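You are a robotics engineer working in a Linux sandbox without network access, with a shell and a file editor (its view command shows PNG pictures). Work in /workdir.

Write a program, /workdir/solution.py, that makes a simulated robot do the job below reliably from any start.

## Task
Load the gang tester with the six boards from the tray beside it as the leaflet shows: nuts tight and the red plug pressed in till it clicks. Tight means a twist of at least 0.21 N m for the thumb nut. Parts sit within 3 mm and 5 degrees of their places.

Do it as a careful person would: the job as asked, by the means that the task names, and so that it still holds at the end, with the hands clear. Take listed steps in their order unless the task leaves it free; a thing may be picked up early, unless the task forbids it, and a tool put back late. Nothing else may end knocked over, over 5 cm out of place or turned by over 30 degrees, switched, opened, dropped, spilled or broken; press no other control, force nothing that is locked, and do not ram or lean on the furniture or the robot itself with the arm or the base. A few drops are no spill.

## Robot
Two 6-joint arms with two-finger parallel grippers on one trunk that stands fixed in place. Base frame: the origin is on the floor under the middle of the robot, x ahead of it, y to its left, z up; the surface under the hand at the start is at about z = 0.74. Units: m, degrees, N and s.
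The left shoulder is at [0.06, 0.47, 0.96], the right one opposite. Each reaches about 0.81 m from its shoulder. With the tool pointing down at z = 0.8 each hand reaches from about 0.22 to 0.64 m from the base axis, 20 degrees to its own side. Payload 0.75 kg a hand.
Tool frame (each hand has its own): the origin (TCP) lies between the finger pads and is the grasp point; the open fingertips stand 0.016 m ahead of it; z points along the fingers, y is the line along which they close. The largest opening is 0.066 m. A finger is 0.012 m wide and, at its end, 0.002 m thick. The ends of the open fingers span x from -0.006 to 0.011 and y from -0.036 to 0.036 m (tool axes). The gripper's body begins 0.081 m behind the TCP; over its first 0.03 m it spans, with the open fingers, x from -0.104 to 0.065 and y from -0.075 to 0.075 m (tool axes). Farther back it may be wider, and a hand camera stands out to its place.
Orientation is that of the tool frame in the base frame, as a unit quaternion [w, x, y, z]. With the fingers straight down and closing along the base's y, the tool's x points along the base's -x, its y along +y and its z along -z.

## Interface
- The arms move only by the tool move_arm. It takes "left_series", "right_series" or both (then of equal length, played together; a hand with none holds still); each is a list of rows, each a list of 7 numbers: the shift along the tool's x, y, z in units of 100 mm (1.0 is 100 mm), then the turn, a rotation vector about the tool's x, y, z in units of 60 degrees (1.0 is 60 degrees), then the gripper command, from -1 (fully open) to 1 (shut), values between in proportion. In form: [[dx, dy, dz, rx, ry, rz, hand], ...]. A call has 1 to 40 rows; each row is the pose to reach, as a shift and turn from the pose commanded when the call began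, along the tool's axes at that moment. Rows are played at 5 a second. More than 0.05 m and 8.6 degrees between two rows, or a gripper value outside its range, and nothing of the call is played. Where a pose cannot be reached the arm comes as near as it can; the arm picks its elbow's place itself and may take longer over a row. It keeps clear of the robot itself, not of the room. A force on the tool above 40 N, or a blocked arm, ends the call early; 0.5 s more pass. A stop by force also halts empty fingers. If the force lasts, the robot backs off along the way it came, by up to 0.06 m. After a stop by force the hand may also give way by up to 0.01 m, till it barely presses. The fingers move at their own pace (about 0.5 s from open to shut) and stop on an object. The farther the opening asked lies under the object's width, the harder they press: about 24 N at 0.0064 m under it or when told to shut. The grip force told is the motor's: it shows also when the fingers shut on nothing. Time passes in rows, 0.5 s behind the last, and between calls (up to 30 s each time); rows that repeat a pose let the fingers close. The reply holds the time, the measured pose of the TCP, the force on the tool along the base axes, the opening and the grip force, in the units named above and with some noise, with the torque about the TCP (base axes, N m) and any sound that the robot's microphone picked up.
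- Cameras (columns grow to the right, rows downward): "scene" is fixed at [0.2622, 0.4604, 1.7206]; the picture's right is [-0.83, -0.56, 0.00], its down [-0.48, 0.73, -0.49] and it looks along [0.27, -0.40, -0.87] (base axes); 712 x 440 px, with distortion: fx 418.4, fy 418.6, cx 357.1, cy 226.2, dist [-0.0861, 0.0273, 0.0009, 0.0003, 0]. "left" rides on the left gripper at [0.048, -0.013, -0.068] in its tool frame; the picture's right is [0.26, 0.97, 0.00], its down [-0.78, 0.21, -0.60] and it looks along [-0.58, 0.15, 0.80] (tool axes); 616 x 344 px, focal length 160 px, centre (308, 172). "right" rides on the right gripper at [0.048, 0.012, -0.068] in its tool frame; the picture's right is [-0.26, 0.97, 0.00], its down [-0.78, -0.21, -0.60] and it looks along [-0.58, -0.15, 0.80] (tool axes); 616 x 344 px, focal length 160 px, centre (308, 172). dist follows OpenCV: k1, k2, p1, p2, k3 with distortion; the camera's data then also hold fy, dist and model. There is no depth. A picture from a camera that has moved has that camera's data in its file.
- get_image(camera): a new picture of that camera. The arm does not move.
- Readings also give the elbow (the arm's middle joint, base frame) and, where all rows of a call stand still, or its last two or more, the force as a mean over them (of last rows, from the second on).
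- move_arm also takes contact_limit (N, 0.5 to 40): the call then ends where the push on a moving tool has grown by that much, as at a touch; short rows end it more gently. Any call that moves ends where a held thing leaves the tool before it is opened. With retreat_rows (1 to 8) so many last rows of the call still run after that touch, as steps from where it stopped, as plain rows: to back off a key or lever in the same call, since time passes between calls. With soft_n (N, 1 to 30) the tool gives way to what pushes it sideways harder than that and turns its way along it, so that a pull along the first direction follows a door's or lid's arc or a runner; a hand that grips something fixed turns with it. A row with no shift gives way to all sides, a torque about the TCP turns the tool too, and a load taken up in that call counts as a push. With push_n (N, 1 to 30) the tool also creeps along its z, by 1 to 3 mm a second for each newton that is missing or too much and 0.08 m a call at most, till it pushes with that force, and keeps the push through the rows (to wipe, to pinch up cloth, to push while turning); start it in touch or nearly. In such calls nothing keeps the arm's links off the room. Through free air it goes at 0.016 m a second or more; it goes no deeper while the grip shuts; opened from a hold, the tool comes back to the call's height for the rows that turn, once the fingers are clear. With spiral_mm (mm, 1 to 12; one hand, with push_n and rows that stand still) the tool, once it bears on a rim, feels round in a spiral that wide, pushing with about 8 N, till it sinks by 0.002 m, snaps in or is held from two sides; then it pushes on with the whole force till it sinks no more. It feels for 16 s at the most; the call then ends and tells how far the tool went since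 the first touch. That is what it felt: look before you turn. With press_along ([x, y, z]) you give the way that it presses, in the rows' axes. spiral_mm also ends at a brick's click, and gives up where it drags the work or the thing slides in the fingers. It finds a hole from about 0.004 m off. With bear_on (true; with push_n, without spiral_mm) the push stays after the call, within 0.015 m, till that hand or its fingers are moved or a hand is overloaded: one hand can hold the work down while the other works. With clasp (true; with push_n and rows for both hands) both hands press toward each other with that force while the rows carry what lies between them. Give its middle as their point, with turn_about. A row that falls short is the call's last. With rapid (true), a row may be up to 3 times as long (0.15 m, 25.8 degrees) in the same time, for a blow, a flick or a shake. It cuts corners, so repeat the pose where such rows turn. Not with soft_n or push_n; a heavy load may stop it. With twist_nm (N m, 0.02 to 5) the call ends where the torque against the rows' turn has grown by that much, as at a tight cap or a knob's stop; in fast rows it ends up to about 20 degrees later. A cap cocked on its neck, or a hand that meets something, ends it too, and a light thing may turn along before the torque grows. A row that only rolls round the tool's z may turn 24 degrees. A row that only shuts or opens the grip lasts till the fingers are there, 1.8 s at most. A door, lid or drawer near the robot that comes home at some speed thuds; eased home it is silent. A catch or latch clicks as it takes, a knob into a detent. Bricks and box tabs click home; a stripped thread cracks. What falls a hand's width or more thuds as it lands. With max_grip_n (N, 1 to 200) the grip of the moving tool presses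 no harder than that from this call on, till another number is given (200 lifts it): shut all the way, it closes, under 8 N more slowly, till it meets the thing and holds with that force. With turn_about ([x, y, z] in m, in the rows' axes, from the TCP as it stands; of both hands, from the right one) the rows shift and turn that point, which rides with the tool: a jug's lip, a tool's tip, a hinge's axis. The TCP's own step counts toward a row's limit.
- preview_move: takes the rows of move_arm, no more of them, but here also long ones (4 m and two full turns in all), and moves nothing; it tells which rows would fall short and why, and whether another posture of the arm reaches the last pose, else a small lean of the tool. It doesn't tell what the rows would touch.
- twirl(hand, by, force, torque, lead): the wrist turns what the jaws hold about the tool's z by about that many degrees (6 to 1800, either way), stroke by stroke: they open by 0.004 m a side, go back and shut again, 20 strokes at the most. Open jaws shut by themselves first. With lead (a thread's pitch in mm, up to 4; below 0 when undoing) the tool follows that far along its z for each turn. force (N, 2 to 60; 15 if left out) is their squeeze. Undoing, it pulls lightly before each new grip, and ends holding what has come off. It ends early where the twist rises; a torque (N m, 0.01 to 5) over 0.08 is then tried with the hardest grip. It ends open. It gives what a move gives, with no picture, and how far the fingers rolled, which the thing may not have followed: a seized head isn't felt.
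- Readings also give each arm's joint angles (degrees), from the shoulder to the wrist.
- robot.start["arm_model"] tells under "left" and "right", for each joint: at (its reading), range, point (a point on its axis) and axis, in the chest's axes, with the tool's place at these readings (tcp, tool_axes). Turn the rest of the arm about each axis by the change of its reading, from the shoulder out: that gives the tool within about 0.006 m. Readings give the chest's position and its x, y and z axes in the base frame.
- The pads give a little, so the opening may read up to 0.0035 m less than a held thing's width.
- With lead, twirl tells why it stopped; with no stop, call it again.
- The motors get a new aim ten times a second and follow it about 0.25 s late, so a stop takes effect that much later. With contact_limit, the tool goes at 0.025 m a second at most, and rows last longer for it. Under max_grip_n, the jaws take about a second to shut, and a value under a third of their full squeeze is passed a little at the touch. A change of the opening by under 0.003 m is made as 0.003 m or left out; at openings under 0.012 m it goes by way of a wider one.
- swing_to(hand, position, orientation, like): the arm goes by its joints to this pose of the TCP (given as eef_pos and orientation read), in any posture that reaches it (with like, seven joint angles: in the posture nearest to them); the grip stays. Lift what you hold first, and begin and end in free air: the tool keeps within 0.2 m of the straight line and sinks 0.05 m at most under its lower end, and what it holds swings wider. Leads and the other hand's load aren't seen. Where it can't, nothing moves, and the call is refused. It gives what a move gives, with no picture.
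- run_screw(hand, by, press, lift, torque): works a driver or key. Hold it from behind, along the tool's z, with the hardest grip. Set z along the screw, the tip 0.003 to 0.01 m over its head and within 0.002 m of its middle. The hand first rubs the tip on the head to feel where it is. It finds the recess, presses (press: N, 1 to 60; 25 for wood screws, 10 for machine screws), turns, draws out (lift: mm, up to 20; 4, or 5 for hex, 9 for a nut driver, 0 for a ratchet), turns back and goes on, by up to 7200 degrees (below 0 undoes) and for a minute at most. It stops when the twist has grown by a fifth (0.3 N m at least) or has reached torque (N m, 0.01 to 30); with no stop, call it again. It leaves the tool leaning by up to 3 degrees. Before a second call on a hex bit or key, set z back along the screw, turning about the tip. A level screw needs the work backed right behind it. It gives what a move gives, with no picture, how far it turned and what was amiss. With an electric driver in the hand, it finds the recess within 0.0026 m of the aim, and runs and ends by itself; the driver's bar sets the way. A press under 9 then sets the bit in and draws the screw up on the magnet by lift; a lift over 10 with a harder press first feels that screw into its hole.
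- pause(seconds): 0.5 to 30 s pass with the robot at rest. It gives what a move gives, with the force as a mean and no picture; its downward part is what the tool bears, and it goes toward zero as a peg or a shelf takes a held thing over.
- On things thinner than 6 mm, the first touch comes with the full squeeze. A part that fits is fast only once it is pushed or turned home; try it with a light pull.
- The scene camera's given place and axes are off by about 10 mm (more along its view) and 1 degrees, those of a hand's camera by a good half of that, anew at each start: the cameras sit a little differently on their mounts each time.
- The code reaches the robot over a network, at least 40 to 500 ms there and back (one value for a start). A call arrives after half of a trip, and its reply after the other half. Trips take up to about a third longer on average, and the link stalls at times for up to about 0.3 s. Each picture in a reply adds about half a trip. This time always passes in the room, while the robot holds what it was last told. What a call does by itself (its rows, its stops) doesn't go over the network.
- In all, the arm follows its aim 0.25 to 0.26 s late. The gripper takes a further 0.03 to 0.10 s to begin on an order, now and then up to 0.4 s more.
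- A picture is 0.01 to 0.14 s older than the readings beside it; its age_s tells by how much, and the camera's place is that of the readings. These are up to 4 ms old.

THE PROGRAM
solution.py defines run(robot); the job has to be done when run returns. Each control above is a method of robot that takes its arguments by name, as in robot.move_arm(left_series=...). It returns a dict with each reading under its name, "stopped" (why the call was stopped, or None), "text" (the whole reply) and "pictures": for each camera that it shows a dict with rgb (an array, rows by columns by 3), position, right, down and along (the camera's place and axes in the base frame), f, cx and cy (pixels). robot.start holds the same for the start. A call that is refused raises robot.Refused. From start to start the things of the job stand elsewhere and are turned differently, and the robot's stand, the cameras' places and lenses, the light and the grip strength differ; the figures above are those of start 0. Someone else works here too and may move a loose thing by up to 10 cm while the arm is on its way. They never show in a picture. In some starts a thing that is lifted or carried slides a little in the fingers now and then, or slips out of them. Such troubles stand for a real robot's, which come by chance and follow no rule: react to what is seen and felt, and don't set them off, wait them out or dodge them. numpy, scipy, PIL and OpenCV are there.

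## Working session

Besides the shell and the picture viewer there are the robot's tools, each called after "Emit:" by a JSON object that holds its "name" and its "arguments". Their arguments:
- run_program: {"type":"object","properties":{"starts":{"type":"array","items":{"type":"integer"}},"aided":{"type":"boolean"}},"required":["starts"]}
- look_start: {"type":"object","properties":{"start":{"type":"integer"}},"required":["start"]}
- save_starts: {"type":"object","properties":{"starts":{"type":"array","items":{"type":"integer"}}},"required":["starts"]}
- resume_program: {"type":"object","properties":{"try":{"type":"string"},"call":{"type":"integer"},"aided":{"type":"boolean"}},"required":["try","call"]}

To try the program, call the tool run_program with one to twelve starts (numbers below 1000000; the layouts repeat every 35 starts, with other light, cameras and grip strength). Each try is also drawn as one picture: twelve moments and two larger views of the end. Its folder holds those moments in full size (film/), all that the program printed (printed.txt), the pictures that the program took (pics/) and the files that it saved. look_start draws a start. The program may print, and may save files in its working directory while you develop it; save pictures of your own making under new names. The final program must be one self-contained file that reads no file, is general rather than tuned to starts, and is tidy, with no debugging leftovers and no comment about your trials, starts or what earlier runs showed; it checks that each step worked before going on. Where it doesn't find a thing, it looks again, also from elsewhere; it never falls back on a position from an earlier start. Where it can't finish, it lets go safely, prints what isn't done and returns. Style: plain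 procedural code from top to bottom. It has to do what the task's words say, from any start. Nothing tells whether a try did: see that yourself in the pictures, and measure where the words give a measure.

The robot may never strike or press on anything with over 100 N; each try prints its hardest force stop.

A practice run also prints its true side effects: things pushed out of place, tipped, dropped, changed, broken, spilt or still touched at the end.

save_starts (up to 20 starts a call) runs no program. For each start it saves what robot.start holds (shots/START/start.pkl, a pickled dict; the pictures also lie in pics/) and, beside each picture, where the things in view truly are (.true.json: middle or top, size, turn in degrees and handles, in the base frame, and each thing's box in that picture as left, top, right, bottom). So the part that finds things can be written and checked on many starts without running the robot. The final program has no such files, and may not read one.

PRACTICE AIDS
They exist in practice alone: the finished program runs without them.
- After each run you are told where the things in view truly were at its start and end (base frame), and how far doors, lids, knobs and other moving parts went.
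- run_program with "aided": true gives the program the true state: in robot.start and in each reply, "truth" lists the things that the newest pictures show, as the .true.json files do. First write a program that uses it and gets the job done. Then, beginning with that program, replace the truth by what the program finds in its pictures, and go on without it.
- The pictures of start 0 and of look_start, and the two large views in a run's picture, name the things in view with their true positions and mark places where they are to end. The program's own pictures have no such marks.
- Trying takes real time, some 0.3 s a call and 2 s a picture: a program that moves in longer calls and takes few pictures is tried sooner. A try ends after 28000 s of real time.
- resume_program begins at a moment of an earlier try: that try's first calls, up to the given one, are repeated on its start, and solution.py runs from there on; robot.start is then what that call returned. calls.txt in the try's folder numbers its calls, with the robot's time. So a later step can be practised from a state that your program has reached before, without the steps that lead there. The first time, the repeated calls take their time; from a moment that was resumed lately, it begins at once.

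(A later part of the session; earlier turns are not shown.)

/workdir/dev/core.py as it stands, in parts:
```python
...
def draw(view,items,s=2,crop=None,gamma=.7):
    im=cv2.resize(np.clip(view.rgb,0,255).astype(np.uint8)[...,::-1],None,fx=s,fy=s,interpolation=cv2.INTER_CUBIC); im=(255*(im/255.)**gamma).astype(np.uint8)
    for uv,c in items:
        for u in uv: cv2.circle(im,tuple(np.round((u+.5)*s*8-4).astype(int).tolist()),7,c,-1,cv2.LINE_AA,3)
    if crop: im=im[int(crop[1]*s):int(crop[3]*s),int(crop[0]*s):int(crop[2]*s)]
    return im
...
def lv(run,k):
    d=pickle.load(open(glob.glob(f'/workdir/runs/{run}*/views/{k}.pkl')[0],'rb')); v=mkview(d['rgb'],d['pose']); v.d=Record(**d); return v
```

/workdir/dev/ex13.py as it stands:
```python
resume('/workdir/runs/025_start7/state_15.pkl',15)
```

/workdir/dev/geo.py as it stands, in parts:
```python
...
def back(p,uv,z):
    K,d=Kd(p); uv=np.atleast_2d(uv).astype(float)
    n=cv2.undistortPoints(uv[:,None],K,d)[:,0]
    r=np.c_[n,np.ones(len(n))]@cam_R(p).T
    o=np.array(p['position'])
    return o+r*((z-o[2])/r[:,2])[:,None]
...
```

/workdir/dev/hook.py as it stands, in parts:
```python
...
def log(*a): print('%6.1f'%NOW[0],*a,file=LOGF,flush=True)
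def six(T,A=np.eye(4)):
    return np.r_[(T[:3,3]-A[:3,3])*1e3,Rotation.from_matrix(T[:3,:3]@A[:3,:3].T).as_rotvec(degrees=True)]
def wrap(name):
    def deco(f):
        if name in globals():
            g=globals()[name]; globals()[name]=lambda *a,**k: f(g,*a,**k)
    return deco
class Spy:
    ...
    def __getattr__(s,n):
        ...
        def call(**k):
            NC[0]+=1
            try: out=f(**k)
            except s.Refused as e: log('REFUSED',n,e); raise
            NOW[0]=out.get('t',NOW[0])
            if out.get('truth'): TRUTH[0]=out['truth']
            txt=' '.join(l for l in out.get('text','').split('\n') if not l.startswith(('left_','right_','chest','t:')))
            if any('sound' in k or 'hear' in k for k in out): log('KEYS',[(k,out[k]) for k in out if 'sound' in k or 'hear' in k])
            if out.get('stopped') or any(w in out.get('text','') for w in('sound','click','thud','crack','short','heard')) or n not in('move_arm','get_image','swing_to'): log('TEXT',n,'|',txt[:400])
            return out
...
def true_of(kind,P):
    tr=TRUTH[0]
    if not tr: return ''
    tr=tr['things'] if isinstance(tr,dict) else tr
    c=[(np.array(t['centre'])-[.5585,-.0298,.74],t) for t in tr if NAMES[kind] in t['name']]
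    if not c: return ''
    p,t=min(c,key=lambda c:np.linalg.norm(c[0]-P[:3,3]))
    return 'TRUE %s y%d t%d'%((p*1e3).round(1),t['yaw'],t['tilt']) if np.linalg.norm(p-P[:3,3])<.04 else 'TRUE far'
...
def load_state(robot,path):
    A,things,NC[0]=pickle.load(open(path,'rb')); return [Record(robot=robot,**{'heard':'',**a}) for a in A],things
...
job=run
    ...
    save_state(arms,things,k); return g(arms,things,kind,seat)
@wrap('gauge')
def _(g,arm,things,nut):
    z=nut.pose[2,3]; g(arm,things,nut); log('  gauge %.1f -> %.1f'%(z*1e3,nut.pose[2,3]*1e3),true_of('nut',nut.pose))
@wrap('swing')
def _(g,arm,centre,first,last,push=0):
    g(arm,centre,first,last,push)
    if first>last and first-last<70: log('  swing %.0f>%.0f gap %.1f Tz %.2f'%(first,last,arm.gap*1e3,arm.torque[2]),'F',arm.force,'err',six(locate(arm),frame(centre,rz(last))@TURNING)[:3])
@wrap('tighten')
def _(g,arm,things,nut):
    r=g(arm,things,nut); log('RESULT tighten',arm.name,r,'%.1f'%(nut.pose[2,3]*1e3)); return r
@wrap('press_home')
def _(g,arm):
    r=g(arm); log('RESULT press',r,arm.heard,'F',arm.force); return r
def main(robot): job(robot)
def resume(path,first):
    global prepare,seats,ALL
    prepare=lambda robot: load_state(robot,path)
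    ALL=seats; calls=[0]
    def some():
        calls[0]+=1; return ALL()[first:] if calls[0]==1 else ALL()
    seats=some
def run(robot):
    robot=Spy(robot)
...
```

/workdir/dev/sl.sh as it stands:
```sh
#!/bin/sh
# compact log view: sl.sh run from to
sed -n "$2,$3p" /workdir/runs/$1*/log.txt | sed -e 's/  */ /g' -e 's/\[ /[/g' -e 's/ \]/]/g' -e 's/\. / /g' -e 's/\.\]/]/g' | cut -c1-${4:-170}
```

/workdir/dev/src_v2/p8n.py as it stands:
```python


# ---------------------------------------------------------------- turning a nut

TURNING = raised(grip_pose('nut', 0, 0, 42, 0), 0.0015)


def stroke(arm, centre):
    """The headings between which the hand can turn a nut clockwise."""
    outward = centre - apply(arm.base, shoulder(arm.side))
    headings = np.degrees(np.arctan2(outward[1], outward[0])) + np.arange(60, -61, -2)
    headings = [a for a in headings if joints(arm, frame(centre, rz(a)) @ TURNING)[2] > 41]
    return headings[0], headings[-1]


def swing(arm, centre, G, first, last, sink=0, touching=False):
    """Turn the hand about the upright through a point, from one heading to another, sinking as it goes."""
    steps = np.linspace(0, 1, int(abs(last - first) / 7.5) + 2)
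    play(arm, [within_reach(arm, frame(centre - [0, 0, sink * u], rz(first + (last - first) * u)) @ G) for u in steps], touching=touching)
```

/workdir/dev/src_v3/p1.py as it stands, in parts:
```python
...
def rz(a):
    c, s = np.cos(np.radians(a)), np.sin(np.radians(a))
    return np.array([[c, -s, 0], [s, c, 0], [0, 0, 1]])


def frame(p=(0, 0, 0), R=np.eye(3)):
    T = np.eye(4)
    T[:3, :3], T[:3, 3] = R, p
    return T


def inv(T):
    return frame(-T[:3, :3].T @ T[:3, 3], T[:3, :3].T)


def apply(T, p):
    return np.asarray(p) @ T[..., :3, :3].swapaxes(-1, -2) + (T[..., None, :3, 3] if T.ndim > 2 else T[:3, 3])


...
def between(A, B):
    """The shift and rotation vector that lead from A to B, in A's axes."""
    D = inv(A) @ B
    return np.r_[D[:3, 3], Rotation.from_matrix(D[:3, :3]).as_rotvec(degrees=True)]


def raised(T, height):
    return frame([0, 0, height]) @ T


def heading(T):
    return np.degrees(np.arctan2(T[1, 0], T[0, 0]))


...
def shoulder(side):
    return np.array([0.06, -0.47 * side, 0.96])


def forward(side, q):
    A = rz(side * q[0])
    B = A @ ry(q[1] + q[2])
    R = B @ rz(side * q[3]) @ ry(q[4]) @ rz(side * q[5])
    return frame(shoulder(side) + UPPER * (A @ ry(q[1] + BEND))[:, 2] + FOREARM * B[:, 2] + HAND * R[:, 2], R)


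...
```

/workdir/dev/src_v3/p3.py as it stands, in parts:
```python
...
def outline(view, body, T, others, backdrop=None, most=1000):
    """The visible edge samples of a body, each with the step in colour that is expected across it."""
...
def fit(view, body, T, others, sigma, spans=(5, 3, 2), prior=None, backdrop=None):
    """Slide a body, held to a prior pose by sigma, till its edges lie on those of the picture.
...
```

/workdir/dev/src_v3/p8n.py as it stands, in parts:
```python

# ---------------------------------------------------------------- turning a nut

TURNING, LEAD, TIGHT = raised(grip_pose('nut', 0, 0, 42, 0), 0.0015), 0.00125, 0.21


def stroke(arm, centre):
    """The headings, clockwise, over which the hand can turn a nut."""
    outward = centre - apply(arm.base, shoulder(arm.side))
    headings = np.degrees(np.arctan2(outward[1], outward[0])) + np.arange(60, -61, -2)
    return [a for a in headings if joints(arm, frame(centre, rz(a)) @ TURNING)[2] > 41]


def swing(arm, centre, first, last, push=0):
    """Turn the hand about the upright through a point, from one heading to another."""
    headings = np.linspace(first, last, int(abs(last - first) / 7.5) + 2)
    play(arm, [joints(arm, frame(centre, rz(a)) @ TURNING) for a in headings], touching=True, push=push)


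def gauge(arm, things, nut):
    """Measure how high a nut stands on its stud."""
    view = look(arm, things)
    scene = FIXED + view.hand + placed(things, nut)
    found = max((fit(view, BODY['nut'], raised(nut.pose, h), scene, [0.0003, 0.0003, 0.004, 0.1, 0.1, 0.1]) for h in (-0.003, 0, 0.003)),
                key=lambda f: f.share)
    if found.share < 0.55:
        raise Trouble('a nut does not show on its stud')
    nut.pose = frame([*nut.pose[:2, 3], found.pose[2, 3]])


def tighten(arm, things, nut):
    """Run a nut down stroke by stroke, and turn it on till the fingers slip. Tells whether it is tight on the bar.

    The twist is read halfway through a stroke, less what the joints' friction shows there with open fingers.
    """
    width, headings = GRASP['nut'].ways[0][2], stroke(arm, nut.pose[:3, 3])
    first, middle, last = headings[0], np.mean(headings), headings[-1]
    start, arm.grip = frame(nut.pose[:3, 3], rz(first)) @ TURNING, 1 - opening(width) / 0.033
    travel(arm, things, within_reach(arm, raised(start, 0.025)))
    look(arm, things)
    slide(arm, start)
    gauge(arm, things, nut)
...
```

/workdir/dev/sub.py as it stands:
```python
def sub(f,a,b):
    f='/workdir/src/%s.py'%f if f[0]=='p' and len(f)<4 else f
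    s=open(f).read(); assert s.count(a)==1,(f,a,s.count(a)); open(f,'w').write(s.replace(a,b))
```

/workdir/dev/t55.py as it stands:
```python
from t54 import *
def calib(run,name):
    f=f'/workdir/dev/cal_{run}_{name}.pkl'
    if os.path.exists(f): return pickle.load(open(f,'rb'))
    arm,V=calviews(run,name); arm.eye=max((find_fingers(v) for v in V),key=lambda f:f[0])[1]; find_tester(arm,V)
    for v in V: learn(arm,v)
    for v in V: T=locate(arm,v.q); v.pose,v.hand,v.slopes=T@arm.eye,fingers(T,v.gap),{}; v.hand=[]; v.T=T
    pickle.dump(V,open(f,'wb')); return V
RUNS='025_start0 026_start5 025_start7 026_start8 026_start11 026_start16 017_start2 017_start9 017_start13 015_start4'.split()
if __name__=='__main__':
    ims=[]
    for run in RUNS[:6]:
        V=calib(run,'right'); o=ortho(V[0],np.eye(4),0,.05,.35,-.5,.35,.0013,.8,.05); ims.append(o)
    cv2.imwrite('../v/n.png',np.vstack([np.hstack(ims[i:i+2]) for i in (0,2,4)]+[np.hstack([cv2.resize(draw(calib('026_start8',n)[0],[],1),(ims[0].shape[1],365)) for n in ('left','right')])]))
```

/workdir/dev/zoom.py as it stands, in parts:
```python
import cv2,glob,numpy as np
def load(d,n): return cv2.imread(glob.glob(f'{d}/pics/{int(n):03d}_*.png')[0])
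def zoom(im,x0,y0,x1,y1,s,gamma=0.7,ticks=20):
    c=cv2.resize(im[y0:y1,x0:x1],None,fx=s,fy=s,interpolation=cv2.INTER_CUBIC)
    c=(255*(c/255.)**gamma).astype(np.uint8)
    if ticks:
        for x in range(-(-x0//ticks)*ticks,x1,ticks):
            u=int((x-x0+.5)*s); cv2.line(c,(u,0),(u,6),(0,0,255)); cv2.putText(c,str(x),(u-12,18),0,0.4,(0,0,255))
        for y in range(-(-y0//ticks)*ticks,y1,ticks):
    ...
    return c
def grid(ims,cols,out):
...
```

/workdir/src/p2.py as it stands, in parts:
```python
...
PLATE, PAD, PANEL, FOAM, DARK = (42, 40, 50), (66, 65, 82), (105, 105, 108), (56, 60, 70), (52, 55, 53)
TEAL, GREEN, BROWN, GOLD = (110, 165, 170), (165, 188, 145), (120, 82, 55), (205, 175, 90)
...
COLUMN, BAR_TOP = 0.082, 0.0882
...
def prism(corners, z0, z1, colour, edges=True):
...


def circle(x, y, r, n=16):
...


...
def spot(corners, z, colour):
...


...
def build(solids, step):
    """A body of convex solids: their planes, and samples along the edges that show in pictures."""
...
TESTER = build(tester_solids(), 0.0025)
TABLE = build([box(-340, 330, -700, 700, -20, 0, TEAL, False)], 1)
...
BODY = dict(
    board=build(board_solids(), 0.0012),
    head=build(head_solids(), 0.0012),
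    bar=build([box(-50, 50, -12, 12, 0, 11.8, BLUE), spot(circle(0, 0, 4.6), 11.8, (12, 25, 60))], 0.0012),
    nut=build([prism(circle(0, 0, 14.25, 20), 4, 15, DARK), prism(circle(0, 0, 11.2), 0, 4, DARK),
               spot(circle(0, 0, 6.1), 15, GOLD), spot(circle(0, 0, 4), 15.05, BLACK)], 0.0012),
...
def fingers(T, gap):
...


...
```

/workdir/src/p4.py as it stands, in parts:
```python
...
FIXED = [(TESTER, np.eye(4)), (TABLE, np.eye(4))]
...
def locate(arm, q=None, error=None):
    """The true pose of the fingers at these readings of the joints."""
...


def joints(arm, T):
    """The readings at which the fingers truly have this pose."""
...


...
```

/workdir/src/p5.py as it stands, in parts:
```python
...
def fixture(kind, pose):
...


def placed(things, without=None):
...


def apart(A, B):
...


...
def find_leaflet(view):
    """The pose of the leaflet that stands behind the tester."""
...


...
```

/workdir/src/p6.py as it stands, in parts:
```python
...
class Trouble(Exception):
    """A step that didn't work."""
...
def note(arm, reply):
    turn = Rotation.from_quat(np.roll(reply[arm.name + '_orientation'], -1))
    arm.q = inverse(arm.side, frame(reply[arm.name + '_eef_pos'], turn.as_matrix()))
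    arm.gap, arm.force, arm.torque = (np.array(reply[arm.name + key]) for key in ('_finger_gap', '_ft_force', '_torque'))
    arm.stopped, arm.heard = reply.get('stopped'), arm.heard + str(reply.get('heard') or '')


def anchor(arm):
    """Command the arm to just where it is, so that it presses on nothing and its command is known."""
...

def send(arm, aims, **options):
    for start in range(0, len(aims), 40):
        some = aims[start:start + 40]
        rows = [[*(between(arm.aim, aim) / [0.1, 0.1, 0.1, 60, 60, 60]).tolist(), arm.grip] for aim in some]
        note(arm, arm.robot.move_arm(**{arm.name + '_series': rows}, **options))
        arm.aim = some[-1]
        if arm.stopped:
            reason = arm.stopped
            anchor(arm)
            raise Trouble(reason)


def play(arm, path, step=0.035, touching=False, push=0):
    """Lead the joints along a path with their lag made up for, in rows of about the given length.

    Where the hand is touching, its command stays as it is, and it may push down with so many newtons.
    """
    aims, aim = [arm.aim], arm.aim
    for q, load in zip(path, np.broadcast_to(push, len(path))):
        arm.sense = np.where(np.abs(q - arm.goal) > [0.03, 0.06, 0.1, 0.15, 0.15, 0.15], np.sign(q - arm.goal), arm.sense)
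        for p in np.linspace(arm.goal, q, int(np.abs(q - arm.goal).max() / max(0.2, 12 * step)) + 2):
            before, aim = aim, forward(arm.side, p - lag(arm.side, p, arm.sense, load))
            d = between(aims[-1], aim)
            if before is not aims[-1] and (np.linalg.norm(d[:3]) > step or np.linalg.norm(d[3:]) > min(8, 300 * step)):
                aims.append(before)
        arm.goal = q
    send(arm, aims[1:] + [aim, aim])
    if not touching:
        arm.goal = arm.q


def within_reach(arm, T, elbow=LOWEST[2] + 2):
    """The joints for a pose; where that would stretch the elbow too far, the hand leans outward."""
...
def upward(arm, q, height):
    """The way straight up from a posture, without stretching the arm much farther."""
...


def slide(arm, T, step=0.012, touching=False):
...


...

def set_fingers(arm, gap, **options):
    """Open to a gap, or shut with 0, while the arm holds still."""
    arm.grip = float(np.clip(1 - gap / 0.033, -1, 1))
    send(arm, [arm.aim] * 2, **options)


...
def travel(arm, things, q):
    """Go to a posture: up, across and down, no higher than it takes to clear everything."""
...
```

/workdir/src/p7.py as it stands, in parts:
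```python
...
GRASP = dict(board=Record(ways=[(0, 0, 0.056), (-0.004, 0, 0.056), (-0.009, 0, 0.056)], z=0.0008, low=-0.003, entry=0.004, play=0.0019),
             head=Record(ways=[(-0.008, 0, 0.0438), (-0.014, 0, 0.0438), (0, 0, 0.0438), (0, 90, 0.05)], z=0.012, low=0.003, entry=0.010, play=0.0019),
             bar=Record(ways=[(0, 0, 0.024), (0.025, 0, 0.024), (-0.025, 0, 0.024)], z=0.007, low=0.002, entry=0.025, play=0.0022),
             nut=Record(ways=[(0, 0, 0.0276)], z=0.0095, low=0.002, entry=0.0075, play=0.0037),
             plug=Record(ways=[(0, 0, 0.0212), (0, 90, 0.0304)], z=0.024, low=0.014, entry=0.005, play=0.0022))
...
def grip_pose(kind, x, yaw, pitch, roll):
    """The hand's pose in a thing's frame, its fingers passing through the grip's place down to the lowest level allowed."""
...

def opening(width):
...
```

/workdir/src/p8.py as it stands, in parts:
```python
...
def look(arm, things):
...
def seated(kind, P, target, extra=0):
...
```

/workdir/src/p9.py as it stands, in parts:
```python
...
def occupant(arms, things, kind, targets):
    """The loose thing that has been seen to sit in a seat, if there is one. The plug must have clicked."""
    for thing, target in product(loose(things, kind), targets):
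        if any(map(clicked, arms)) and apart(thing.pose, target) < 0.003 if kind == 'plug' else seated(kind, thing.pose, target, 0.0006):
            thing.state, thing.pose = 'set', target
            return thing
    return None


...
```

```bash
cd /workdir/dev && cat > t58.py <<'EOF'
from core import *
ims=[]
for run,k in (('026_start11',190),('026_start11',192),('026_start11',195),('026_start5',207),('026_start5',208),('026_start5',213)):
    v=lv(run,k); d=v.d; hand=fingers(d.T,d.gap)
    ns=[t for t in d.things if t[0]=='nut' and t[1]=='set']; nut=min(ns,key=lambda t:apart(t[2],d.T))
    rest=[(BODY[t[0]],t[2]) for t in d.things if t is not nut]
    scene=FIXED+hand+rest
    fs=[fit(v,BODY['nut'],raised(nut[2],h),scene,[.0003,.0003,.004,.1,.1,.1]) for h in (-.003,0,.003)]
    ft=fit(v,TESTER,np.eye(4),[(TABLE,np.eye(4))]+hand+rest+[(BODY['nut'],nut[2])],[0.02]*3+[4]*3,(5,3,2,2))
    print(run,k,['%.2f/%d %.1f'%(f.share,f.count,f.pose[2,3]*1e3) for f in fs],'tester %.2f/%d'%(ft.share,ft.count),between(np.eye(4),ft.pose)*[1e3,1e3,1e3,1,1,1],d.gap)
    f=max(fs,key=lambda f:f.share)
    ims.append(draw(v,[(outline(v,BODY['nut'],f.pose,scene).uv,(0,0,255)),(outline(v,TESTER,np.eye(4),hand+rest+[(TABLE,np.eye(4)),(BODY['nut'],nut[2])]).uv,(0,255,0))],2,(150,40,450,300)))
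cv2.imwrite('../v/n.png',np.vstack([np.hstack(ims[:3]),np.hstack(ims[3:])]))
EOF
python t58.py
```

```text
026_start11 190 ['0.64/131 88.1', '0.64/131 88.1', '0.64/131 88.1'] tester 0.78/297 [-0.15 -0.23  0.1  -0.32 -0.05 -0.08] 0.0518
026_start11 192 ['0.28/92 84.3', '0.54/139 88.2', '0.31/139 90.0'] tester 0.69/240 [0.06 0.22 0.4  0.06 0.02 0.04] 0.0397
026_start11 195 ['0.52/135 87.8', '0.50/135 87.8', '0.26/141 90.0'] tester 0.66/261 [ 0.14  0.45  0.19  0.52 -0.19 -0.05] 0.0397
026_start5 207 ['0.83/146 88.0', '0.82/146 88.1', '0.25/122 91.6'] tester 0.84/175 [ 0.16  0.06 -0.17  0.09 -0.03  0.01] 0.0393
026_start5 208 ['0.21/112 85.2', '0.37/116 89.3', '0.34/105 91.7'] tester 0.19/167 [-0.39 -0.49  1.12  0.24  1.37  1.77] 0.0393
026_start5 213 ['0.26/95 83.8', '0.26/78 87.4', '0.28/99 91.3'] tester 0.27/152 [ 4.73  1.34 -0.74  0.5  -3.06 -0.43] 0.0393
```

View /workdir/v/n.png

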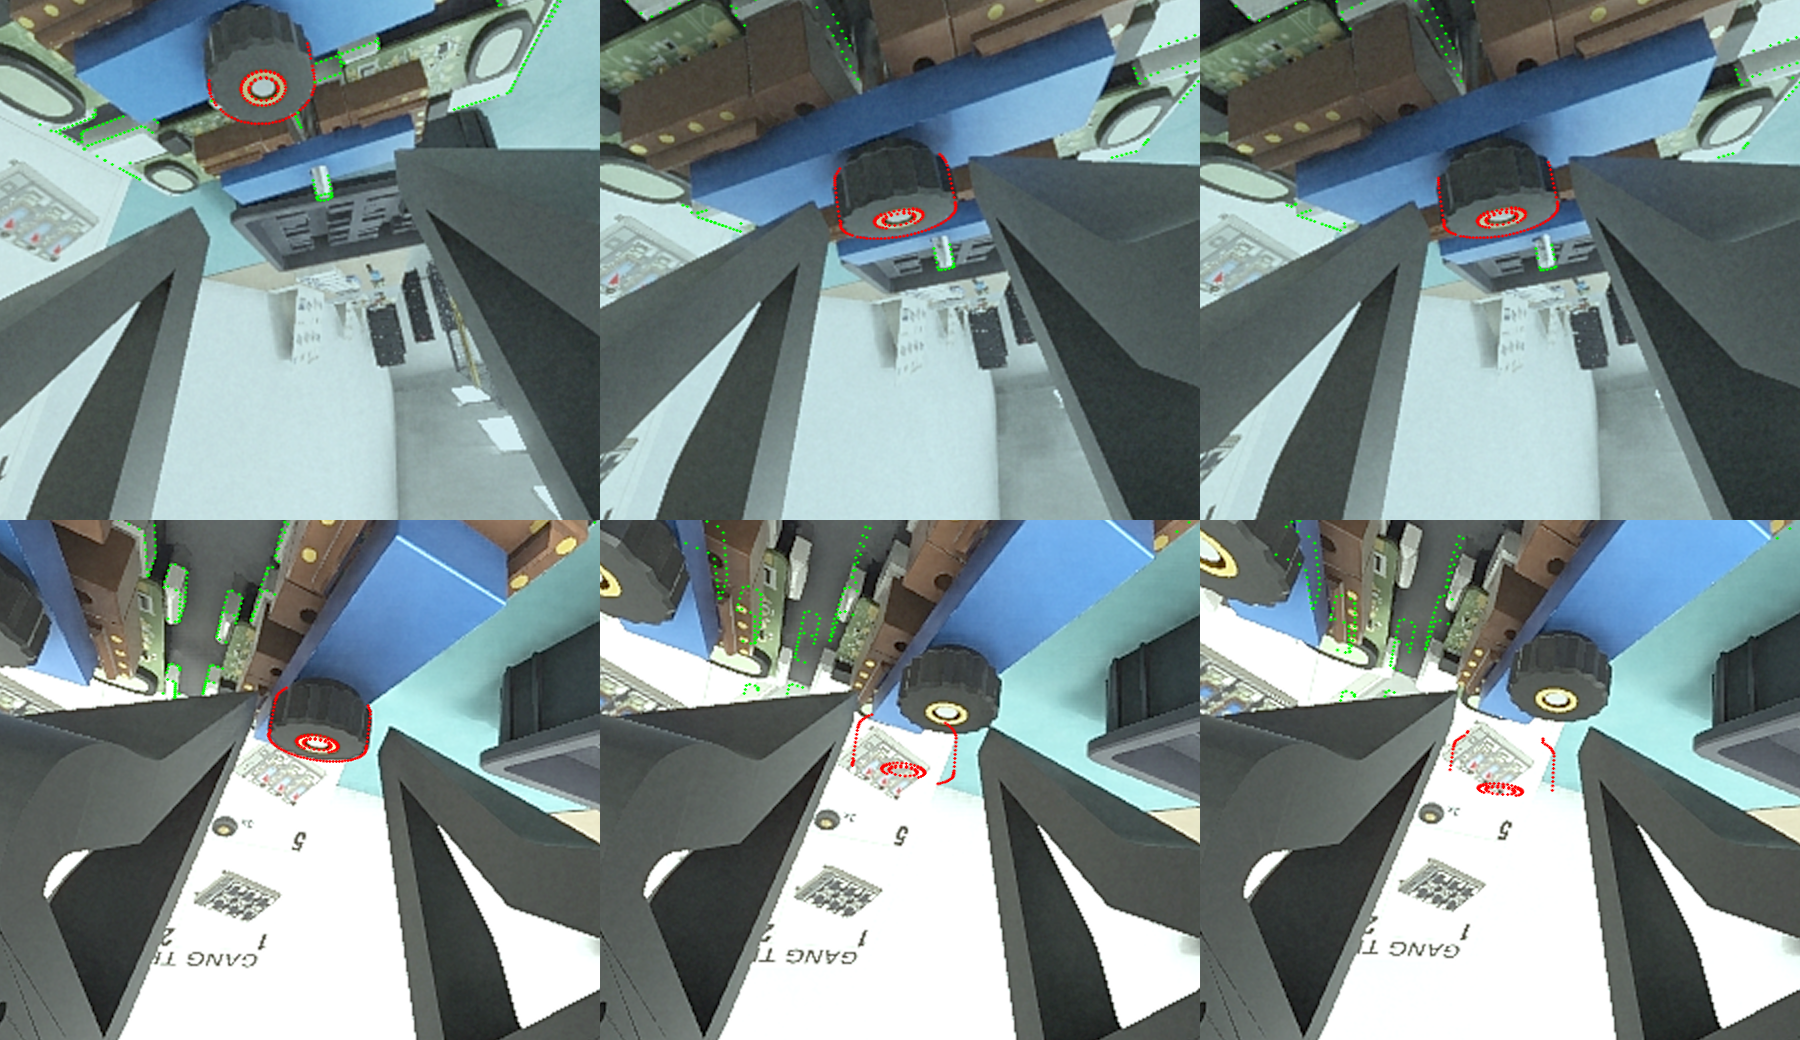

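```bash
cd /workdir && dev/sl.sh 026_start5 796 858 150; cd dev; python - <<'EOF'
from core import *
for k in (200,206,207,208,209,210,211,212,213,218):
    d=lv('026_start5',k).d; tr=d.truth; tr=tr['things'] if isinstance(tr,dict) else tr
    print(k,[(t['name'][:8],t['centre'],t['yaw']) for t in tr if 'tester' in t['name'] or 'bar' in t['name']], d.q.round(1))
EOF
```

```text
2085.3 swing 12>-39 gap 26.7 Tz -0.14 F [-9.2 7.7 5.7] err [-3.9 4.2 1.4]
2087.8 swing -39>-90 gap 26.7 Tz 0.11 F [-22.9 16.9 7.9] err [1.6 8.5 2.4]
2089.2 fingers 40 ->39.8 moved [-2.5 -8.5 -0.6] F [-9 4.6 2.5]
2093.1 look 206 call 951 True [-0 -0.2 0]
2093.1 gauge 88.2 -> 88.2 TRUE far
2095.7 fingers 0 ->28.4 moved [0.1 0.8 -0.3] F [-7.4 7.6 2.6]
2098.2 swing 12>-39 gap 26.3 Tz 0.48 F [-16.4 13.2 9.4] err [-5.5 5.2 1.4]
2100.7 TEXT move_arm | left hand out of reach, approached as far as the arm can: row 1 (row 1: the arm can't take that pose from this posture; short b
2100.7 fingers 40 ->39.3 moved [-1.4 -0.4 0.2] F [-1.1 1.2 -0.1]
2103.2 look 207 call 956 True [-0.1 0.4 -0.3]
2103.2 gauge 88.2 -> 88.1 TRUE far
2105.8 fingers 0 ->28.6 moved [0.1 -0.3 -0] F [-7.1 9.5 0.5]
2108.2 swing 12>-39 gap 26.5 Tz 0.47 F [-14.5 12.2 8.4] err [-5 4.8 1.2]
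2110.7 TEXT move_arm | left hand out of reach, approached as far as the arm can: row 1 (row 1: the arm can't take that pose from this posture; short b
2110.7 fingers 40 ->39.3 moved [-1.2 -0.5 0] F [-2.3 1.4 -0.7]
2113.3 look 208 call 961 False [0 0 0]
2113.3 TROUBLE <run_path>.Trouble: a nut does not show on its stud
2115.9 fingers 51 ->51.4 moved [1.1 -1.9 3.1] F [2.8 -3 -0.5]
2116.9 TEXT move_arm | left hand out of reach, approached as far as the arm can: row 1 (row 1: joint 2 at its end (1 is at the shoulder); short by 0.0
2116.9 look 209 call 964 False [0 0 0]
2116.9 update board0 head0 bar0 nut1 plug1 new [] gone [] cpu 1.7
2122.1 travel l [-6 81 135] err [-10.8 -13.9 -2.2 -0.5 0.1 -2] q [51 58 41 -40 68 76] cpu 0.1
2122.1 look 210 call 967 False [0 0 0]
2125.0 slide l by [10.8 13.9 -22.8] err [0.4 0.2 1.5 -0.2 -0 0.2] F [0.7 -1.1 2.9]
2125.0 look 211 call 969 True [0.1 -0.3 -0.1]
2125.0 gauge 88.2 -> 88.1 TRUE far
2128.6 swing 12>-39 gap 39.3 Tz -0.01 F [9.3 -8.5 -3.1] err [-0.8 -0 -0.4]
2132.5 fingers 0 ->28.4 moved [0.3 0.1 0.1] F [-10.7 11.6 1.2]
2135.1 swing 12>-39 gap 26.3 Tz 0.53 F [-17.1 13.2 9.1] err [-5.5 5.1 0.5]
2137.6 TEXT move_arm | left hand out of reach, approached as far as the arm can: row 1 (row 1: the arm can't take that pose from this posture; short b
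2137.6 fingers 40 ->39.3 moved [-1 -0.3 0.2] F [-0.3 0.8 0.2]
2140.2 look 212 call 976 False [0 0 0]
2140.2 gauge 88.2 -> 88.0 TRUE far
2142.9 fingers 0 ->28.6 moved [-0.3 -1 -0.5] F [-4.4 5.7 1.4]
2145.3 swing 12>-39 gap 26.3 Tz 0.50 F [-14.2 10.5 8] err [-5.1 4.6 -0.1]
2147.7 TEXT move_arm | left hand out of reach, approached as far as the arm can: row 1 (row 1: the arm can't take that pose from this posture; short b
2147.7 fingers 40 ->39.3 moved [-1 -0.6 0.3] F [-1.9 1.4 -1]
2150.3 look 213 call 981 False [0 0 0]
2150.3 TROUBLE <run_path>.Trouble: a nut does not show on its stud
2152.6 fingers 51 ->51.2 moved [-1.1 -0.9 -0.1] F [-2.7 3.4 -0.9]
2153.7 TEXT move_arm | left hand out of reach, approached as far as the arm can: row 1 (row 1: joint 2 at its end (1 is at the shoulder); short by 0.0
2153.7 look 214 call 984 False [0 0 0]
2153.7 update board0 head0 bar0 nut1 plug1 new [] gone [] cpu 0.6
2157.8 travel l [-6 81 135] err [-6.1 -7.9 1.8 -0.7 -0.3 -1.1] q [51 57 41 -40 68 77] cpu 0.1
2157.8 look 215 call 987 False [0 0 0]
2160.4 slide l by [6.1 7.9 -26.8] err [-1.7 -0.3 -0.8 0.1 0.2 -0.2] F [-3.2 2.1 1.8]
2160.4 look 216 call 989 True [-0.1 0.3 0.1]
2160.4 gauge 88.2 -> 88.2 TRUE far
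2164.0 swing 12>-39 gap 39.3 Tz 0.01 F [8.2 -6.2 -3.5] err [-0.2 1.4 -1]
2168.0 fingers 0 ->28.6 moved [0.4 0.3 0.5] F [-10.4 11.1 1]
2170.4 swing 12>-39 gap 26.3 Tz 0.46 F [-16.8 12.8 9.5] err [-5.5 5.1 0.4]
2172.7 TEXT move_arm | left hand out of reach, approached as far as the arm can: row 1 (row 1: the arm can't take that pose from this posture; short b
2172.7 fingers 40 ->39.3 moved [-1.4 -0.2 0.6] F [-0.9 0.3 -0.1]
2175.2 look 217 call 996 False [0 0 0]
2175.2 gauge 88.2 -> 88.1 TRUE far
2177.8 fingers 0 ->28.6 moved [0.3 -0.6 0] F [-9.5 10.3 0.9]
2180.3 swing 12>-39 gap 26.5 Tz 0.39 F [-14.8 10.3 8.8] err [-5 4.7 0.4]
2182.6 TEXT move_arm | left hand out of reach, approached as far as the arm can: row 1 (row 1: the arm can't take that pose from this posture; short b
2182.6 fingers 40 ->39.3 moved [-1.5 -0.3 0.2] F [-1.5 0.8 -0.6]
2185.1 look 218 call 1001 False [0 0 0]
2185.1 TROUBLE <run_path>.Trouble: a nut does not show on its stud
2187.8 fingers 51 ->51.4 moved [-0.1 -1.1 2.5] F [0.9 -0.5 0.5]
2188.8 TEXT move_arm | left hand out of reach, approached as far as the arm can: row 1 (row 1: joint 2 at its end (1 is at the shoulder); short by 0.0
200 [('clamp ba', [0.558, 0.051, 0.822], -90.0), ('clamp ba', [0.558, -0.112, 0.822], -90.0), ('clamp ba', [0.558, -0.03, 0.822], -90.0)] [ 49.9  58.9  41.7 -40.8  67.1  77.7]
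206 [('clamp ba', [0.558, 0.053, 0.822], -88.0), ('clamp ba', [0.558, -0.112, 0.822], -90.0), ('clamp ba', [0.558, -0.03, 0.822], -90.0)] [ 50.1  59.5  42.  -40.8  66.4  78.9]
207 [('clamp ba', [0.558, 0.053, 0.822], -89.0), ('clamp ba', [0.558, -0.112, 0.822], -90.0), ('clamp ba', [0.558, -0.03, 0.822], -90.0)] [ 49.7  62.6  34.8 -37.6  71.6  74.4]
208 [('clamp ba', [0.558, 0.053, 0.822], -89.0), ('clamp ba', [0.558, -0.112, 0.822], -90.0), ('clamp ba', [0.558, -0.03, 0.822], -90.0)] [ 49.5  69.6  21.3 -35.2  80.3  69.2]
209 [('clamp ba', [0.558, 0.053, 0.822], -89.0), ('clamp ba', [0.558, -0.112, 0.822], -90.0), ('clamp ba', [0.558, -0.03, 0.822], -90.0)] [ 49.6  71.1  17.6 -34.9  82.   68. ]
210 [('clamp ba', [0.558, 0.053, 0.822], -89.0), ('clamp ba', [0.558, -0.112, 0.822], -90.0), ('clamp ba', [0.558, -0.03, 0.822], -90.0)] [ 51.3  57.8  41.  -39.5  67.7  76.3]
211 [('clamp ba', [0.558, 0.053, 0.822], -89.0), ('clamp ba', [0.558, -0.112, 0.822], -90.0), ('clamp ba', [0.558, -0.03, 0.822], -90.0)] [ 49.9  59.7  41.6 -40.8  66.6  78.6]
212 [('clamp ba', [0.558, 0.053, 0.822], -89.0), ('clamp ba', [0.558, -0.112, 0.822], -90.0), ('clamp ba', [0.558, -0.03, 0.822], -90.0)] [ 49.7  63.5  33.2 -37.7  72.7  74.2]
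213 [('clamp ba', [0.558, 0.053, 0.822], -89.0), ('clamp ba', [0.558, -0.112, 0.822], -90.0), ('clamp ba', [0.558, -0.03, 0.822], -90.0)] [ 49.5  70.1  20.9 -35.6  80.5  68.9]
218 [('clamp ba', [0.558, 0.053, 0.822], -89.0), ('clamp ba', [0.558, -0.112, 0.822], -90.0), ('clamp ba', [0.558, -0.03, 0.822], -90.0)] [ 49.5  69.   22.9 -35.8  79.1  69.5]
```

```bash
cd /workdir && grep -h "out of reach" runs/026*/log.txt | cut -c1-330 | awk '{print}' | sort | uniq | head -8;  grep -c "out of reach" runs/026*/log.txt; sed -n '952,957p' runs/026_start5/calls.txt | cut -c1-300
```

```text
2100.7 TEXT move_arm | left hand out of reach, approached as far as the arm can: row 1 (row 1: the arm can't take that pose from this posture; short by 0.0 m and 3.0 degrees) left joints allow a turn about the tool's z of: [180.0, -170.0]
2110.7 TEXT move_arm | left hand out of reach, approached as far as the arm can: row 1 (row 1: the arm can't take that pose from this posture; short by 0.0 m and 3.0 degrees) left joints allow a turn about the tool's z of: [180.0, -170.0]
2116.9 TEXT move_arm | left hand out of reach, approached as far as the arm can: row 1 (row 1: joint 2 at its end (1 is at the shoulder); short by 0.029 m and 4.0 degrees) left joints allow a turn about the tool's z of: [240.0, -100.0]
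2137.6 TEXT move_arm | left hand out of reach, approached as far as the arm can: row 1 (row 1: the arm can't take that pose from this posture; short by 0.0 m and 3.0 degrees) left joints allow a turn about the tool's z of: [180.0, -170.0]
2147.7 TEXT move_arm | left hand out of reach, approached as far as the arm can: row 1 (row 1: the arm can't take that pose from this posture; short by 0.0 m and 3.0 degrees) left joints allow a turn about the tool's z of: [180.0, -170.0]
2153.7 TEXT move_arm | left hand out of reach, approached as far as the arm can: row 1 (row 1: joint 2 at its end (1 is at the shoulder); short by 0.027 m and 5.0 degrees) left joints allow a turn about the tool's z of: [240.0, -100.0]
2172.7 TEXT move_arm | left hand out of reach, approached as far as the arm can: row 1 (row 1: the arm can't take that pose from this posture; short by 0.0 m and 3.0 degrees) left joints allow a turn about the tool's z of: [180.0, -170.0]
2182.6 TEXT move_arm | left hand out of reach, approached as far as the arm can: row 1 (row 1: the arm can't take that pose from this posture; short by 0.0 m and 3.0 degrees) left joints allow a turn about the tool's z of: [180.0, -170.0]
runs/026_start11/log.txt:0
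runs/026_start16/log.txt:0
runs/026_start5/log.txt:9
runs/026_start8/log.txt:0
952 2095.7 s move_arm
953 2098.2 s move_arm
954 2100.7 s move_arm
955 2103.2 s move_arm
956 2103.6 s get_image
957 2105.8 s move_arm
```

```bash
cd /workdir/dev && cat > t59.py <<'EOF'
from core import *
import re
B2=build([prism(circle(0, 0, 14.25, 20), 4, 15, DARK), prism(circle(0, 0, 11.2), 0, 4, DARK), spot(circle(0, 0, 6.1), 15, GOLD)],.0012)
B3=build([prism(circle(0, 0, 14.25, 20), 4, 15, DARK), prism(circle(0, 0, 11.2), 0, 4, DARK), spot(circle(0, 0, 5.6), 15, GOLD)],.0012)
for run in ('026_start11','026_start5','026_start8','026_start16'):
    L=open(f'/workdir/runs/{run}/log.txt').read().split('\n')
    ks=[int(L[i-1].split()[2]) for i,l in enumerate(L) if ('gauge' in l or 'on its stud' in l) and 'look' in L[i-1]]
    print(run)
    for k in ks[::2 if len(ks)>14 else 1][:14]:
        v=lv(run,k); d=v.d; hand=fingers(d.T,d.gap)
        ns=[t for t in d.things if t[0]=='nut' and t[1]=='set']; nut=min(ns,key=lambda t:apart(t[2],d.T))
        scene=FIXED+hand+[(BODY[t[0]],t[2]) for t in d.things if t is not nut]
        o=[]
        for b,sg in ((BODY['nut'],.0003),(B2,.0003),(B3,.0003),(B2,.001)):
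            f=max((fit(v,b,raised(nut[2],h),scene,[sg,sg,.004,.1,.1,.1]) for h in (-.003,0,.003)),key=lambda f:f.share); o.append('%.2f/%d %.1f'%(f.share,f.count,f.pose[2,3]*1e3))
        print(' ',k,*o,sep=' | ')
EOF
python t59.py
```

```text
026_start11
  | 184 | 0.79/167 95.1 | 0.77/149 95.1 | 0.71/147 95.0 | 0.77/148 94.9
  | 185 | 0.77/159 93.0 | 0.74/143 93.0 | 0.68/145 92.9 | 0.76/143 93.0
  | 186 | 0.75/142 91.4 | 0.74/126 91.4 | 0.64/126 91.3 | 0.74/125 91.3
  | 187 | 0.70/145 89.7 | 0.68/129 89.7 | 0.68/130 89.6 | 0.67/129 89.7
  | 188 | 0.58/141 88.1 | 0.60/126 88.1 | 0.50/126 88.3 | 0.64/126 88.3
  | 189 | 0.53/131 87.7 | 0.54/115 87.8 | 0.51/118 87.9 | 0.54/118 87.9
  | 192 | 0.54/139 88.2 | 0.55/122 88.2 | 0.52/123 88.2 | 0.53/124 88.3
  | 195 | 0.52/135 87.8 | 0.52/116 87.8 | 0.52/118 87.8 | 0.56/119 88.0
026_start5
  | 182 | 0.79/154 95.1 | 0.82/140 95.1 | 0.78/143 94.9 | 0.79/140 95.1
  | 184 | 0.87/141 91.3 | 0.83/130 91.2 | 0.78/130 91.1 | 0.84/130 91.2
  | 186 | 0.73/139 87.6 | 0.76/127 87.5 | 0.65/95 87.2 | 0.77/128 87.6
  | 188 | 0.71/143 87.7 | 0.76/128 87.7 | 0.74/127 87.5 | 0.78/128 87.7
  | 200 | 0.87/142 95.9 | 0.85/129 95.8 | 0.81/129 95.7 | 0.87/129 96.0
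  | 202 | 0.84/114 91.7 | 0.82/102 91.7 | 0.82/102 91.6 | 0.86/102 91.7
  | 204 | 0.75/121 88.2 | 0.81/109 88.2 | 0.81/107 88.1 | 0.82/105 88.3
  | 206 | 0.81/125 88.2 | 0.85/112 88.3 | 0.86/111 88.1 | 0.86/112 88.3
  | 208 | 0.37/116 89.3 | 0.36/104 89.2 | 0.39/106 89.0 | 0.40/104 89.2
  | 212 | 0.81/145 88.0 | 0.86/130 88.0 | 0.82/130 87.9 | 0.87/124 88.1
  | 216 | 0.79/114 88.2 | 0.85/101 88.3 | 0.85/101 88.2 | 0.86/101 88.3
  | 218 | 0.35/116 88.3 | 0.34/104 88.0 | 0.36/101 87.9 | 0.33/104 88.1
026_start8
  | 177 | 0.80/130 95.9 | 0.80/121 95.9 | 0.73/121 95.8 | 0.81/118 95.9
  | 179 | 0.71/120 91.0 | 0.68/112 91.0 | 0.63/115 90.9 | 0.68/111 90.9
  | 181 | 0.67/123 87.6 | 0.68/111 87.6 | 0.62/110 87.5 | 0.68/117 87.8
  | 183 | 0.66/122 87.5 | 0.65/112 87.6 | 0.58/109 87.4 | 0.67/115 87.9
  | 193 | 0.93/106 95.9 | 0.93/102 95.9 | 0.91/102 95.8 | 0.94/102 95.9
  | 195 | 0.88/95 91.1 | 0.87/84 91.1 | 0.83/82 91.0 | 0.86/84 91.1
  | 197 | 0.85/85 88.3 | 0.89/79 88.3 | 0.90/79 88.2 | 0.87/79 88.3
  | 199 | 0.85/86 88.3 | 0.87/79 88.3 | 0.87/79 88.3 | 0.89/79 88.3
026_start16
  | 182 | 0.81/131 95.3 | 0.79/125 95.2 | 0.74/125 95.1 | 0.79/125 95.0
  | 184 | 0.79/132 90.8 | 0.81/120 90.8 | 0.76/117 90.6 | 0.76/114 90.6
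  | 186 | 0.76/136 87.6 | 0.82/123 87.5 | 0.78/96 87.3 | 0.82/120 87.4
  | 190 | 0.71/82 85.6 | 0.71/82 85.6 | 0.68/76 85.4 | 0.70/84 85.6
  | 192 | 0.80/131 87.6 | 0.82/119 87.4 | 0.77/94 87.3 | 0.84/118 87.5
  | 194 | 0.76/93 87.2 | 0.77/92 87.2 | 0.78/88 87.1 | 0.81/97 87.2
  | 196 | 0.71/135 87.6 | 0.77/120 87.5 | 0.72/98 87.3 | 0.77/120 87.5
  | 198 | 0.74/136 87.6 | 0.79/120 87.5 | 0.75/96 87.3 | 0.79/120 87.5
  | 208 | 0.83/125 96.0 | 0.81/111 96.1 | 0.78/112 95.9 | 0.80/109 96.2
  | 210 | 0.84/94 91.6 | 0.87/82 91.7 | 0.81/88 91.7 | 0.87/83 91.8
  | 212 | 0.73/95 88.3 | 0.77/86 88.3 | 0.72/86 88.2 | 0.76/82 88.4
  | 214 | 0.69/98 88.4 | 0.76/86 88.5 | 0.77/88 88.3 | 0.76/85 88.5
  | 224 | 0.79/137 92.5 | 0.72/126 92.5 | 0.72/130 92.3 | 0.70/128 92.2
  | 226 | 0.75/125 87.7 | 0.78/116 87.6 | 0.71/107 87.4 | 0.80/108 87.6
```

```bash
cd /workdir && cp -r src dev/src_v4 && cat > /tmp/e2.py <<'EOF'
import sys; sys.path.insert(0,'/workdir/dev')
from sub import sub
sub('p6','''def send(arm, aims, **options):
    for start in range(0, len(aims), 40):
        some = aims[start:start + 40]
        rows = [[*(between(arm.aim, aim) / [0.1, 0.1, 0.1, 60, 60, 60]).tolist(), arm.grip] for aim in some]
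        note(arm, arm.robot.move_arm(**{arm.name + '_series': rows}, **options))
        arm.aim = some[-1]
        if arm.stopped:
            reason = arm.stopped
            anchor(arm)
            raise Trouble(reason)


def play(arm, path, step=0.035, touching=False, push=0):''','''def send(arm, aims, **options):
    """Have the arm take these poses. A stop or a refusal is a trouble."""
    for start in range(0, len(aims), 40):
        some = aims[start:start + 40]
        rows = [[*(between(arm.aim, aim) / [0.1, 0.1, 0.1, 60, 60, 60]).tolist(), arm.grip] for aim in some]
        try:
            reply = arm.robot.move_arm(**{arm.name + '_series': rows}, **options)
        except arm.robot.Refused as refusal:
            anchor(arm)
            raise Trouble(refusal)
        note(arm, reply)
        arm.aim = some[-1]
        if reply['stopped'] or 'out of reach' in reply['text']:
            anchor(arm)
        if reply['stopped']:
            raise Trouble(reply['stopped'])


def play(arm, path, step=0.035, touching=False, push=0, **options):''')
sub('p6','''    send(arm, aims[1:] + [aim, aim])''','''    send(arm, aims[1:] + [aim, aim], **options)''')
sub('p6','''    arm.gap, arm.force, arm.torque = (np.array(reply[arm.name + key]) for key in ('_finger_gap', '_ft_force', '_torque'))
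    arm.stopped, arm.heard = reply.get('stopped'), arm.heard + str(reply.get('heard') or '')''','''    arm.gap, arm.force = reply[arm.name + '_finger_gap'], np.array(reply[arm.name + '_ft_force'])
    arm.heard += str(reply.get('heard') or '')''')
sub('p6','''def set_fingers(arm, gap, **options):''','''def set_fingers(arm, gap):''')
sub('p6','''    send(arm, [arm.aim] * 2, **options)''','''    send(arm, [arm.aim] * 2)''')
open('/workdir/src/p8n.py','w').write('''

# ---------------------------------------------------------------- turning a nut

TURNING, LEAD, TWIST = raised(grip_pose('nut', 0, 0, 42, 0), 0.0015), 0.00125, 0.3


def stroke(arm, centre):
    """The headings, clockwise, over which the hand can turn a nut."""
    outward = centre - apply(arm.base, shoulder(arm.side))
    headings = np.degrees(np.arctan2(outward[1], outward[0])) + np.arange(60, -61, -2)
    return [a for a in headings if joints(arm, frame(centre, rz(a)) @ TURNING)[2] > 41]


def facing(arm):
    return heading(locate(arm) @ inv(TURNING))


def swing(arm, centre, last, **options):
    """Turn the hand about the upright through a point, on to a heading."""
    first = facing(arm)
    headings = np.linspace(first, last, int(abs(last - first) / 7.5) + 2)
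    play(arm, [joints(arm, frame(centre, rz(a)) @ TURNING) for a in headings], touching=True, **options)


def turn_nut(arm, nut, first, last):
    """Grip a nut, turn it, let go and go back. Tells whether its twist ended the stroke."""
    width, centre, stalled = GRASP['nut'].ways[0][2], nut.pose[:3, 3], False
    set_fingers(arm, 0)
    if abs(arm.gap - width) > 0.003:
        raise Trouble('the fingers missed a nut')
    try:
        swing(arm, centre, last, push=3 * (centre[2] > BAR_TOP + 0.006), twist_nm=TWIST)
    except Trouble as trouble:
        stalled = 'torque' in str(trouble) or 'twist' in str(trouble)
        if not stalled:
            raise
    nut.pose = frame([*centre[:2], max(BAR_TOP, centre[2] - LEAD * (first - facing(arm)) / 360)])
    set_fingers(arm, opening(width))
    anchor(arm)
    swing(arm, nut.pose[:3, 3], first)
    return stalled


def gauge(arm, things, nut):
    """Measure how high a nut stands on its stud. Tells whether it showed."""
    view = look(arm, things)
    scene = FIXED + view.hand + placed(things, nut)
    found = max((fit(view, BODY['nut'], raised(nut.pose, h), scene, [0.0005, 0.0005, 0.004, 0.1, 0.1, 0.1]) for h in (-0.003, 0, 0.003)),
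                key=lambda f: f.share)
    if found.share > 0.47:
        nut.pose = frame([*nut.pose[:2, 3], found.pose[2, 3]])
    return found.share > 0.47


def tighten(arm, things, nut):
    """Run a nut down stroke by stroke. It is tight when it is seen on the bar and its twist has ended two strokes in a row."""
    headings, stalls, tight = stroke(arm, nut.pose[:3, 3]), [], False
    start, arm.grip = frame(nut.pose[:3, 3], rz(headings[0])) @ TURNING, 1 - opening(GRASP['nut'].ways[0][2]) / 0.033
    travel(arm, things, within_reach(arm, raised(start, 0.025)))
    look(arm, things)
    slide(arm, start)
    while not tight and len(stalls) < 40:
        if len(stalls) % 6 == 0:
            gauge(arm, things, nut)
        stalls.append(turn_nut(arm, nut, headings[0], headings[-1]))
        tight = stalls[-2:] == [True, True] and gauge(arm, things, nut) and nut.pose[2, 3] < BAR_TOP + 0.0012
    play(arm, upward(arm, arm.q, 0.03), 0.012)
    return tight
''')
sub('p9','''        if any(map(clicked, arms)) and apart(thing.pose, target) < 0.003 if kind == 'plug' else seated(kind, thing.pose, target, 0.0006):
            thing.state, thing.pose = 'set', target
''','''        plugged = any(map(clicked, arms)) and apart(thing.pose, target) < 0.008
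        if plugged if kind == 'plug' else seated(kind, thing.pose, target, 0.0006):
            thing.state, thing.pose = 'set', target
''')
sub('/workdir/dev/hook.py','''@wrap('gauge')
def _(g,arm,things,nut):
    z=nut.pose[2,3]; g(arm,things,nut); log('  gauge %.1f -> %.1f'%(z*1e3,nut.pose[2,3]*1e3),true_of('nut',nut.pose))
@wrap('swing')
def _(g,arm,centre,first,last,push=0):
    g(arm,centre,first,last,push)
    if first>last and first-last<70: log('  swing %.0f>%.0f gap %.1f Tz %.2f'%(first,last,arm.gap*1e3,arm.torque[2]),'F',arm.force,'err',six(locate(arm),frame(centre,rz(last))@TURNING)[:3])
''','''@wrap('gauge')
def _(g,arm,things,nut):
    z=nut.pose[2,3]; r=g(arm,things,nut); log('  gauge %.1f -> %.1f'%(z*1e3,nut.pose[2,3]*1e3),r,true_of('nut',nut.pose)); return r
@wrap('swing')
def _(g,arm,centre,last,**k):
    first=facing(arm); st=''
    try: g(arm,centre,last,**k)
    except Trouble as t: st='STALL'; raise
    finally:
        if k: log('  swing %.0f>%.0f at %.0f %s gap %.1f Tz %.2f'%(first,last,facing(arm),st or 'free',arm.gap*1e3,MOVE[0][arm.name+'_torque'][2]),'F',arm.force,'err',six(locate(arm),frame(centre,rz(facing(arm)))@TURNING)[:3])
MOVE=[None]
''')
sub('/workdir/dev/hook.py','''            NOW[0]=out.get('t',NOW[0])
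''','''            NOW[0]=out.get('t',NOW[0])
            if n=='move_arm': MOVE[0]=out
''')
sub('/workdir/dev/hook.py','''def resume(path,first):
    global prepare,seats,ALL
    prepare=lambda robot: load_state(robot,path)
    ALL=seats; calls=[0]
    def some():
        calls[0]+=1; return ALL()[first:] if calls[0]==1 else ALL()
    seats=some
''','''def find_state(robot,pattern):
    import glob
    c=[]
    for f in glob.glob('/workdir/runs/%s/state_*.pkl'%pattern):
        A,things,n=pickle.load(open(f,'rb'))
        c.append((sum(np.abs(forward(a['side'],a['q'])[:3,3]-robot.start[a['name']+'_eef_pos']).sum() for a in A),f))
    log('RESUME',min(c)); return min(c)[1]
def resume(pattern):
    global main
    def main(robot):
        global prepare,seats
        path=find_state(robot,pattern); arms,things=load_state(robot,path); first=int(path.split('_')[-1][:-4]); NOW[0]=robot.start['t']
        if not any(t.kind=='leaflet' for t in things): things.append(fixture('leaflet',pickle.load(open('/workdir/dev/leaflets.pkl','rb'))[path.split('/')[-2]]))
        prepare=lambda robot:(arms,things)
        ALL=seats; calls=[0]
        def some():
            calls[0]+=1; return ALL()[first:] if calls[0]==1 else ALL()
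        seats=some; job(robot)
''')
EOF
python /tmp/e2.py; cd dev; cat > t60.py <<'EOF'
from t55 import *
out={}
for run in RUNS:
    fs=[]
    for n in ('right','left'):
        v=calib(run,n)[0]; v.hand=fingers(v.T,v.gap); fs.append(find_leaflet(v))
    out[run]=max(fs,key=lambda f:f.share).pose; print(run,[('%.2f/%d'%(f.share,f.count),(f.pose[:2,3]*1e3).round().tolist(),round(heading(f.pose))) for f in fs])
pickle.dump(out,open('leaflets.pkl','wb'))
EOF
python t60.py; echo "resume('026*')" > ex13.py; cd ..; ./mk.sh dev/hook.py dev/ex13.py; grep -n "torque" src/*.py
```

```text
025_start0 [('0.79/61', [154.0, 5.0], 1), ('1.00/51', [153.0, -1.0], 1)]
026_start5 [('0.93/143', [174.0, -17.0], 0), ('0.98/134', [175.0, -24.0], 0)]
025_start7 [('0.85/66', [149.0, 69.0], 2), ('1.00/87', [151.0, 63.0], 3)]
026_start8 [('0.98/133', [170.0, 10.0], -1), ('1.00/108', [170.0, 4.0], -1)]
026_start11 [('0.95/136', [178.0, -57.0], 1), ('1.00/85', [178.0, -65.0], 1)]
026_start16 [('0.96/141', [172.0, -58.0], -2), ('1.00/124', [173.0, -65.0], -2)]
017_start2 [('0.90/98', [155.0, 24.0], 4), ('1.00/99', [156.0, 16.0], 4)]
017_start9 [('0.94/139', [169.0, -19.0], 2), ('1.00/92', [171.0, -27.0], 2)]
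017_start13 [('0.95/95', [157.0, 10.0], 5), ('1.00/84', [157.0, 3.0], 5)]
015_start4 [('0.99/128', [168.0, -10.0], 0), ('0.97/132', [169.0, -17.0], -1)]
src/p8n.py:35:        stalled = 'torque' in str(trouble) or 'twist' in str(trouble)
```

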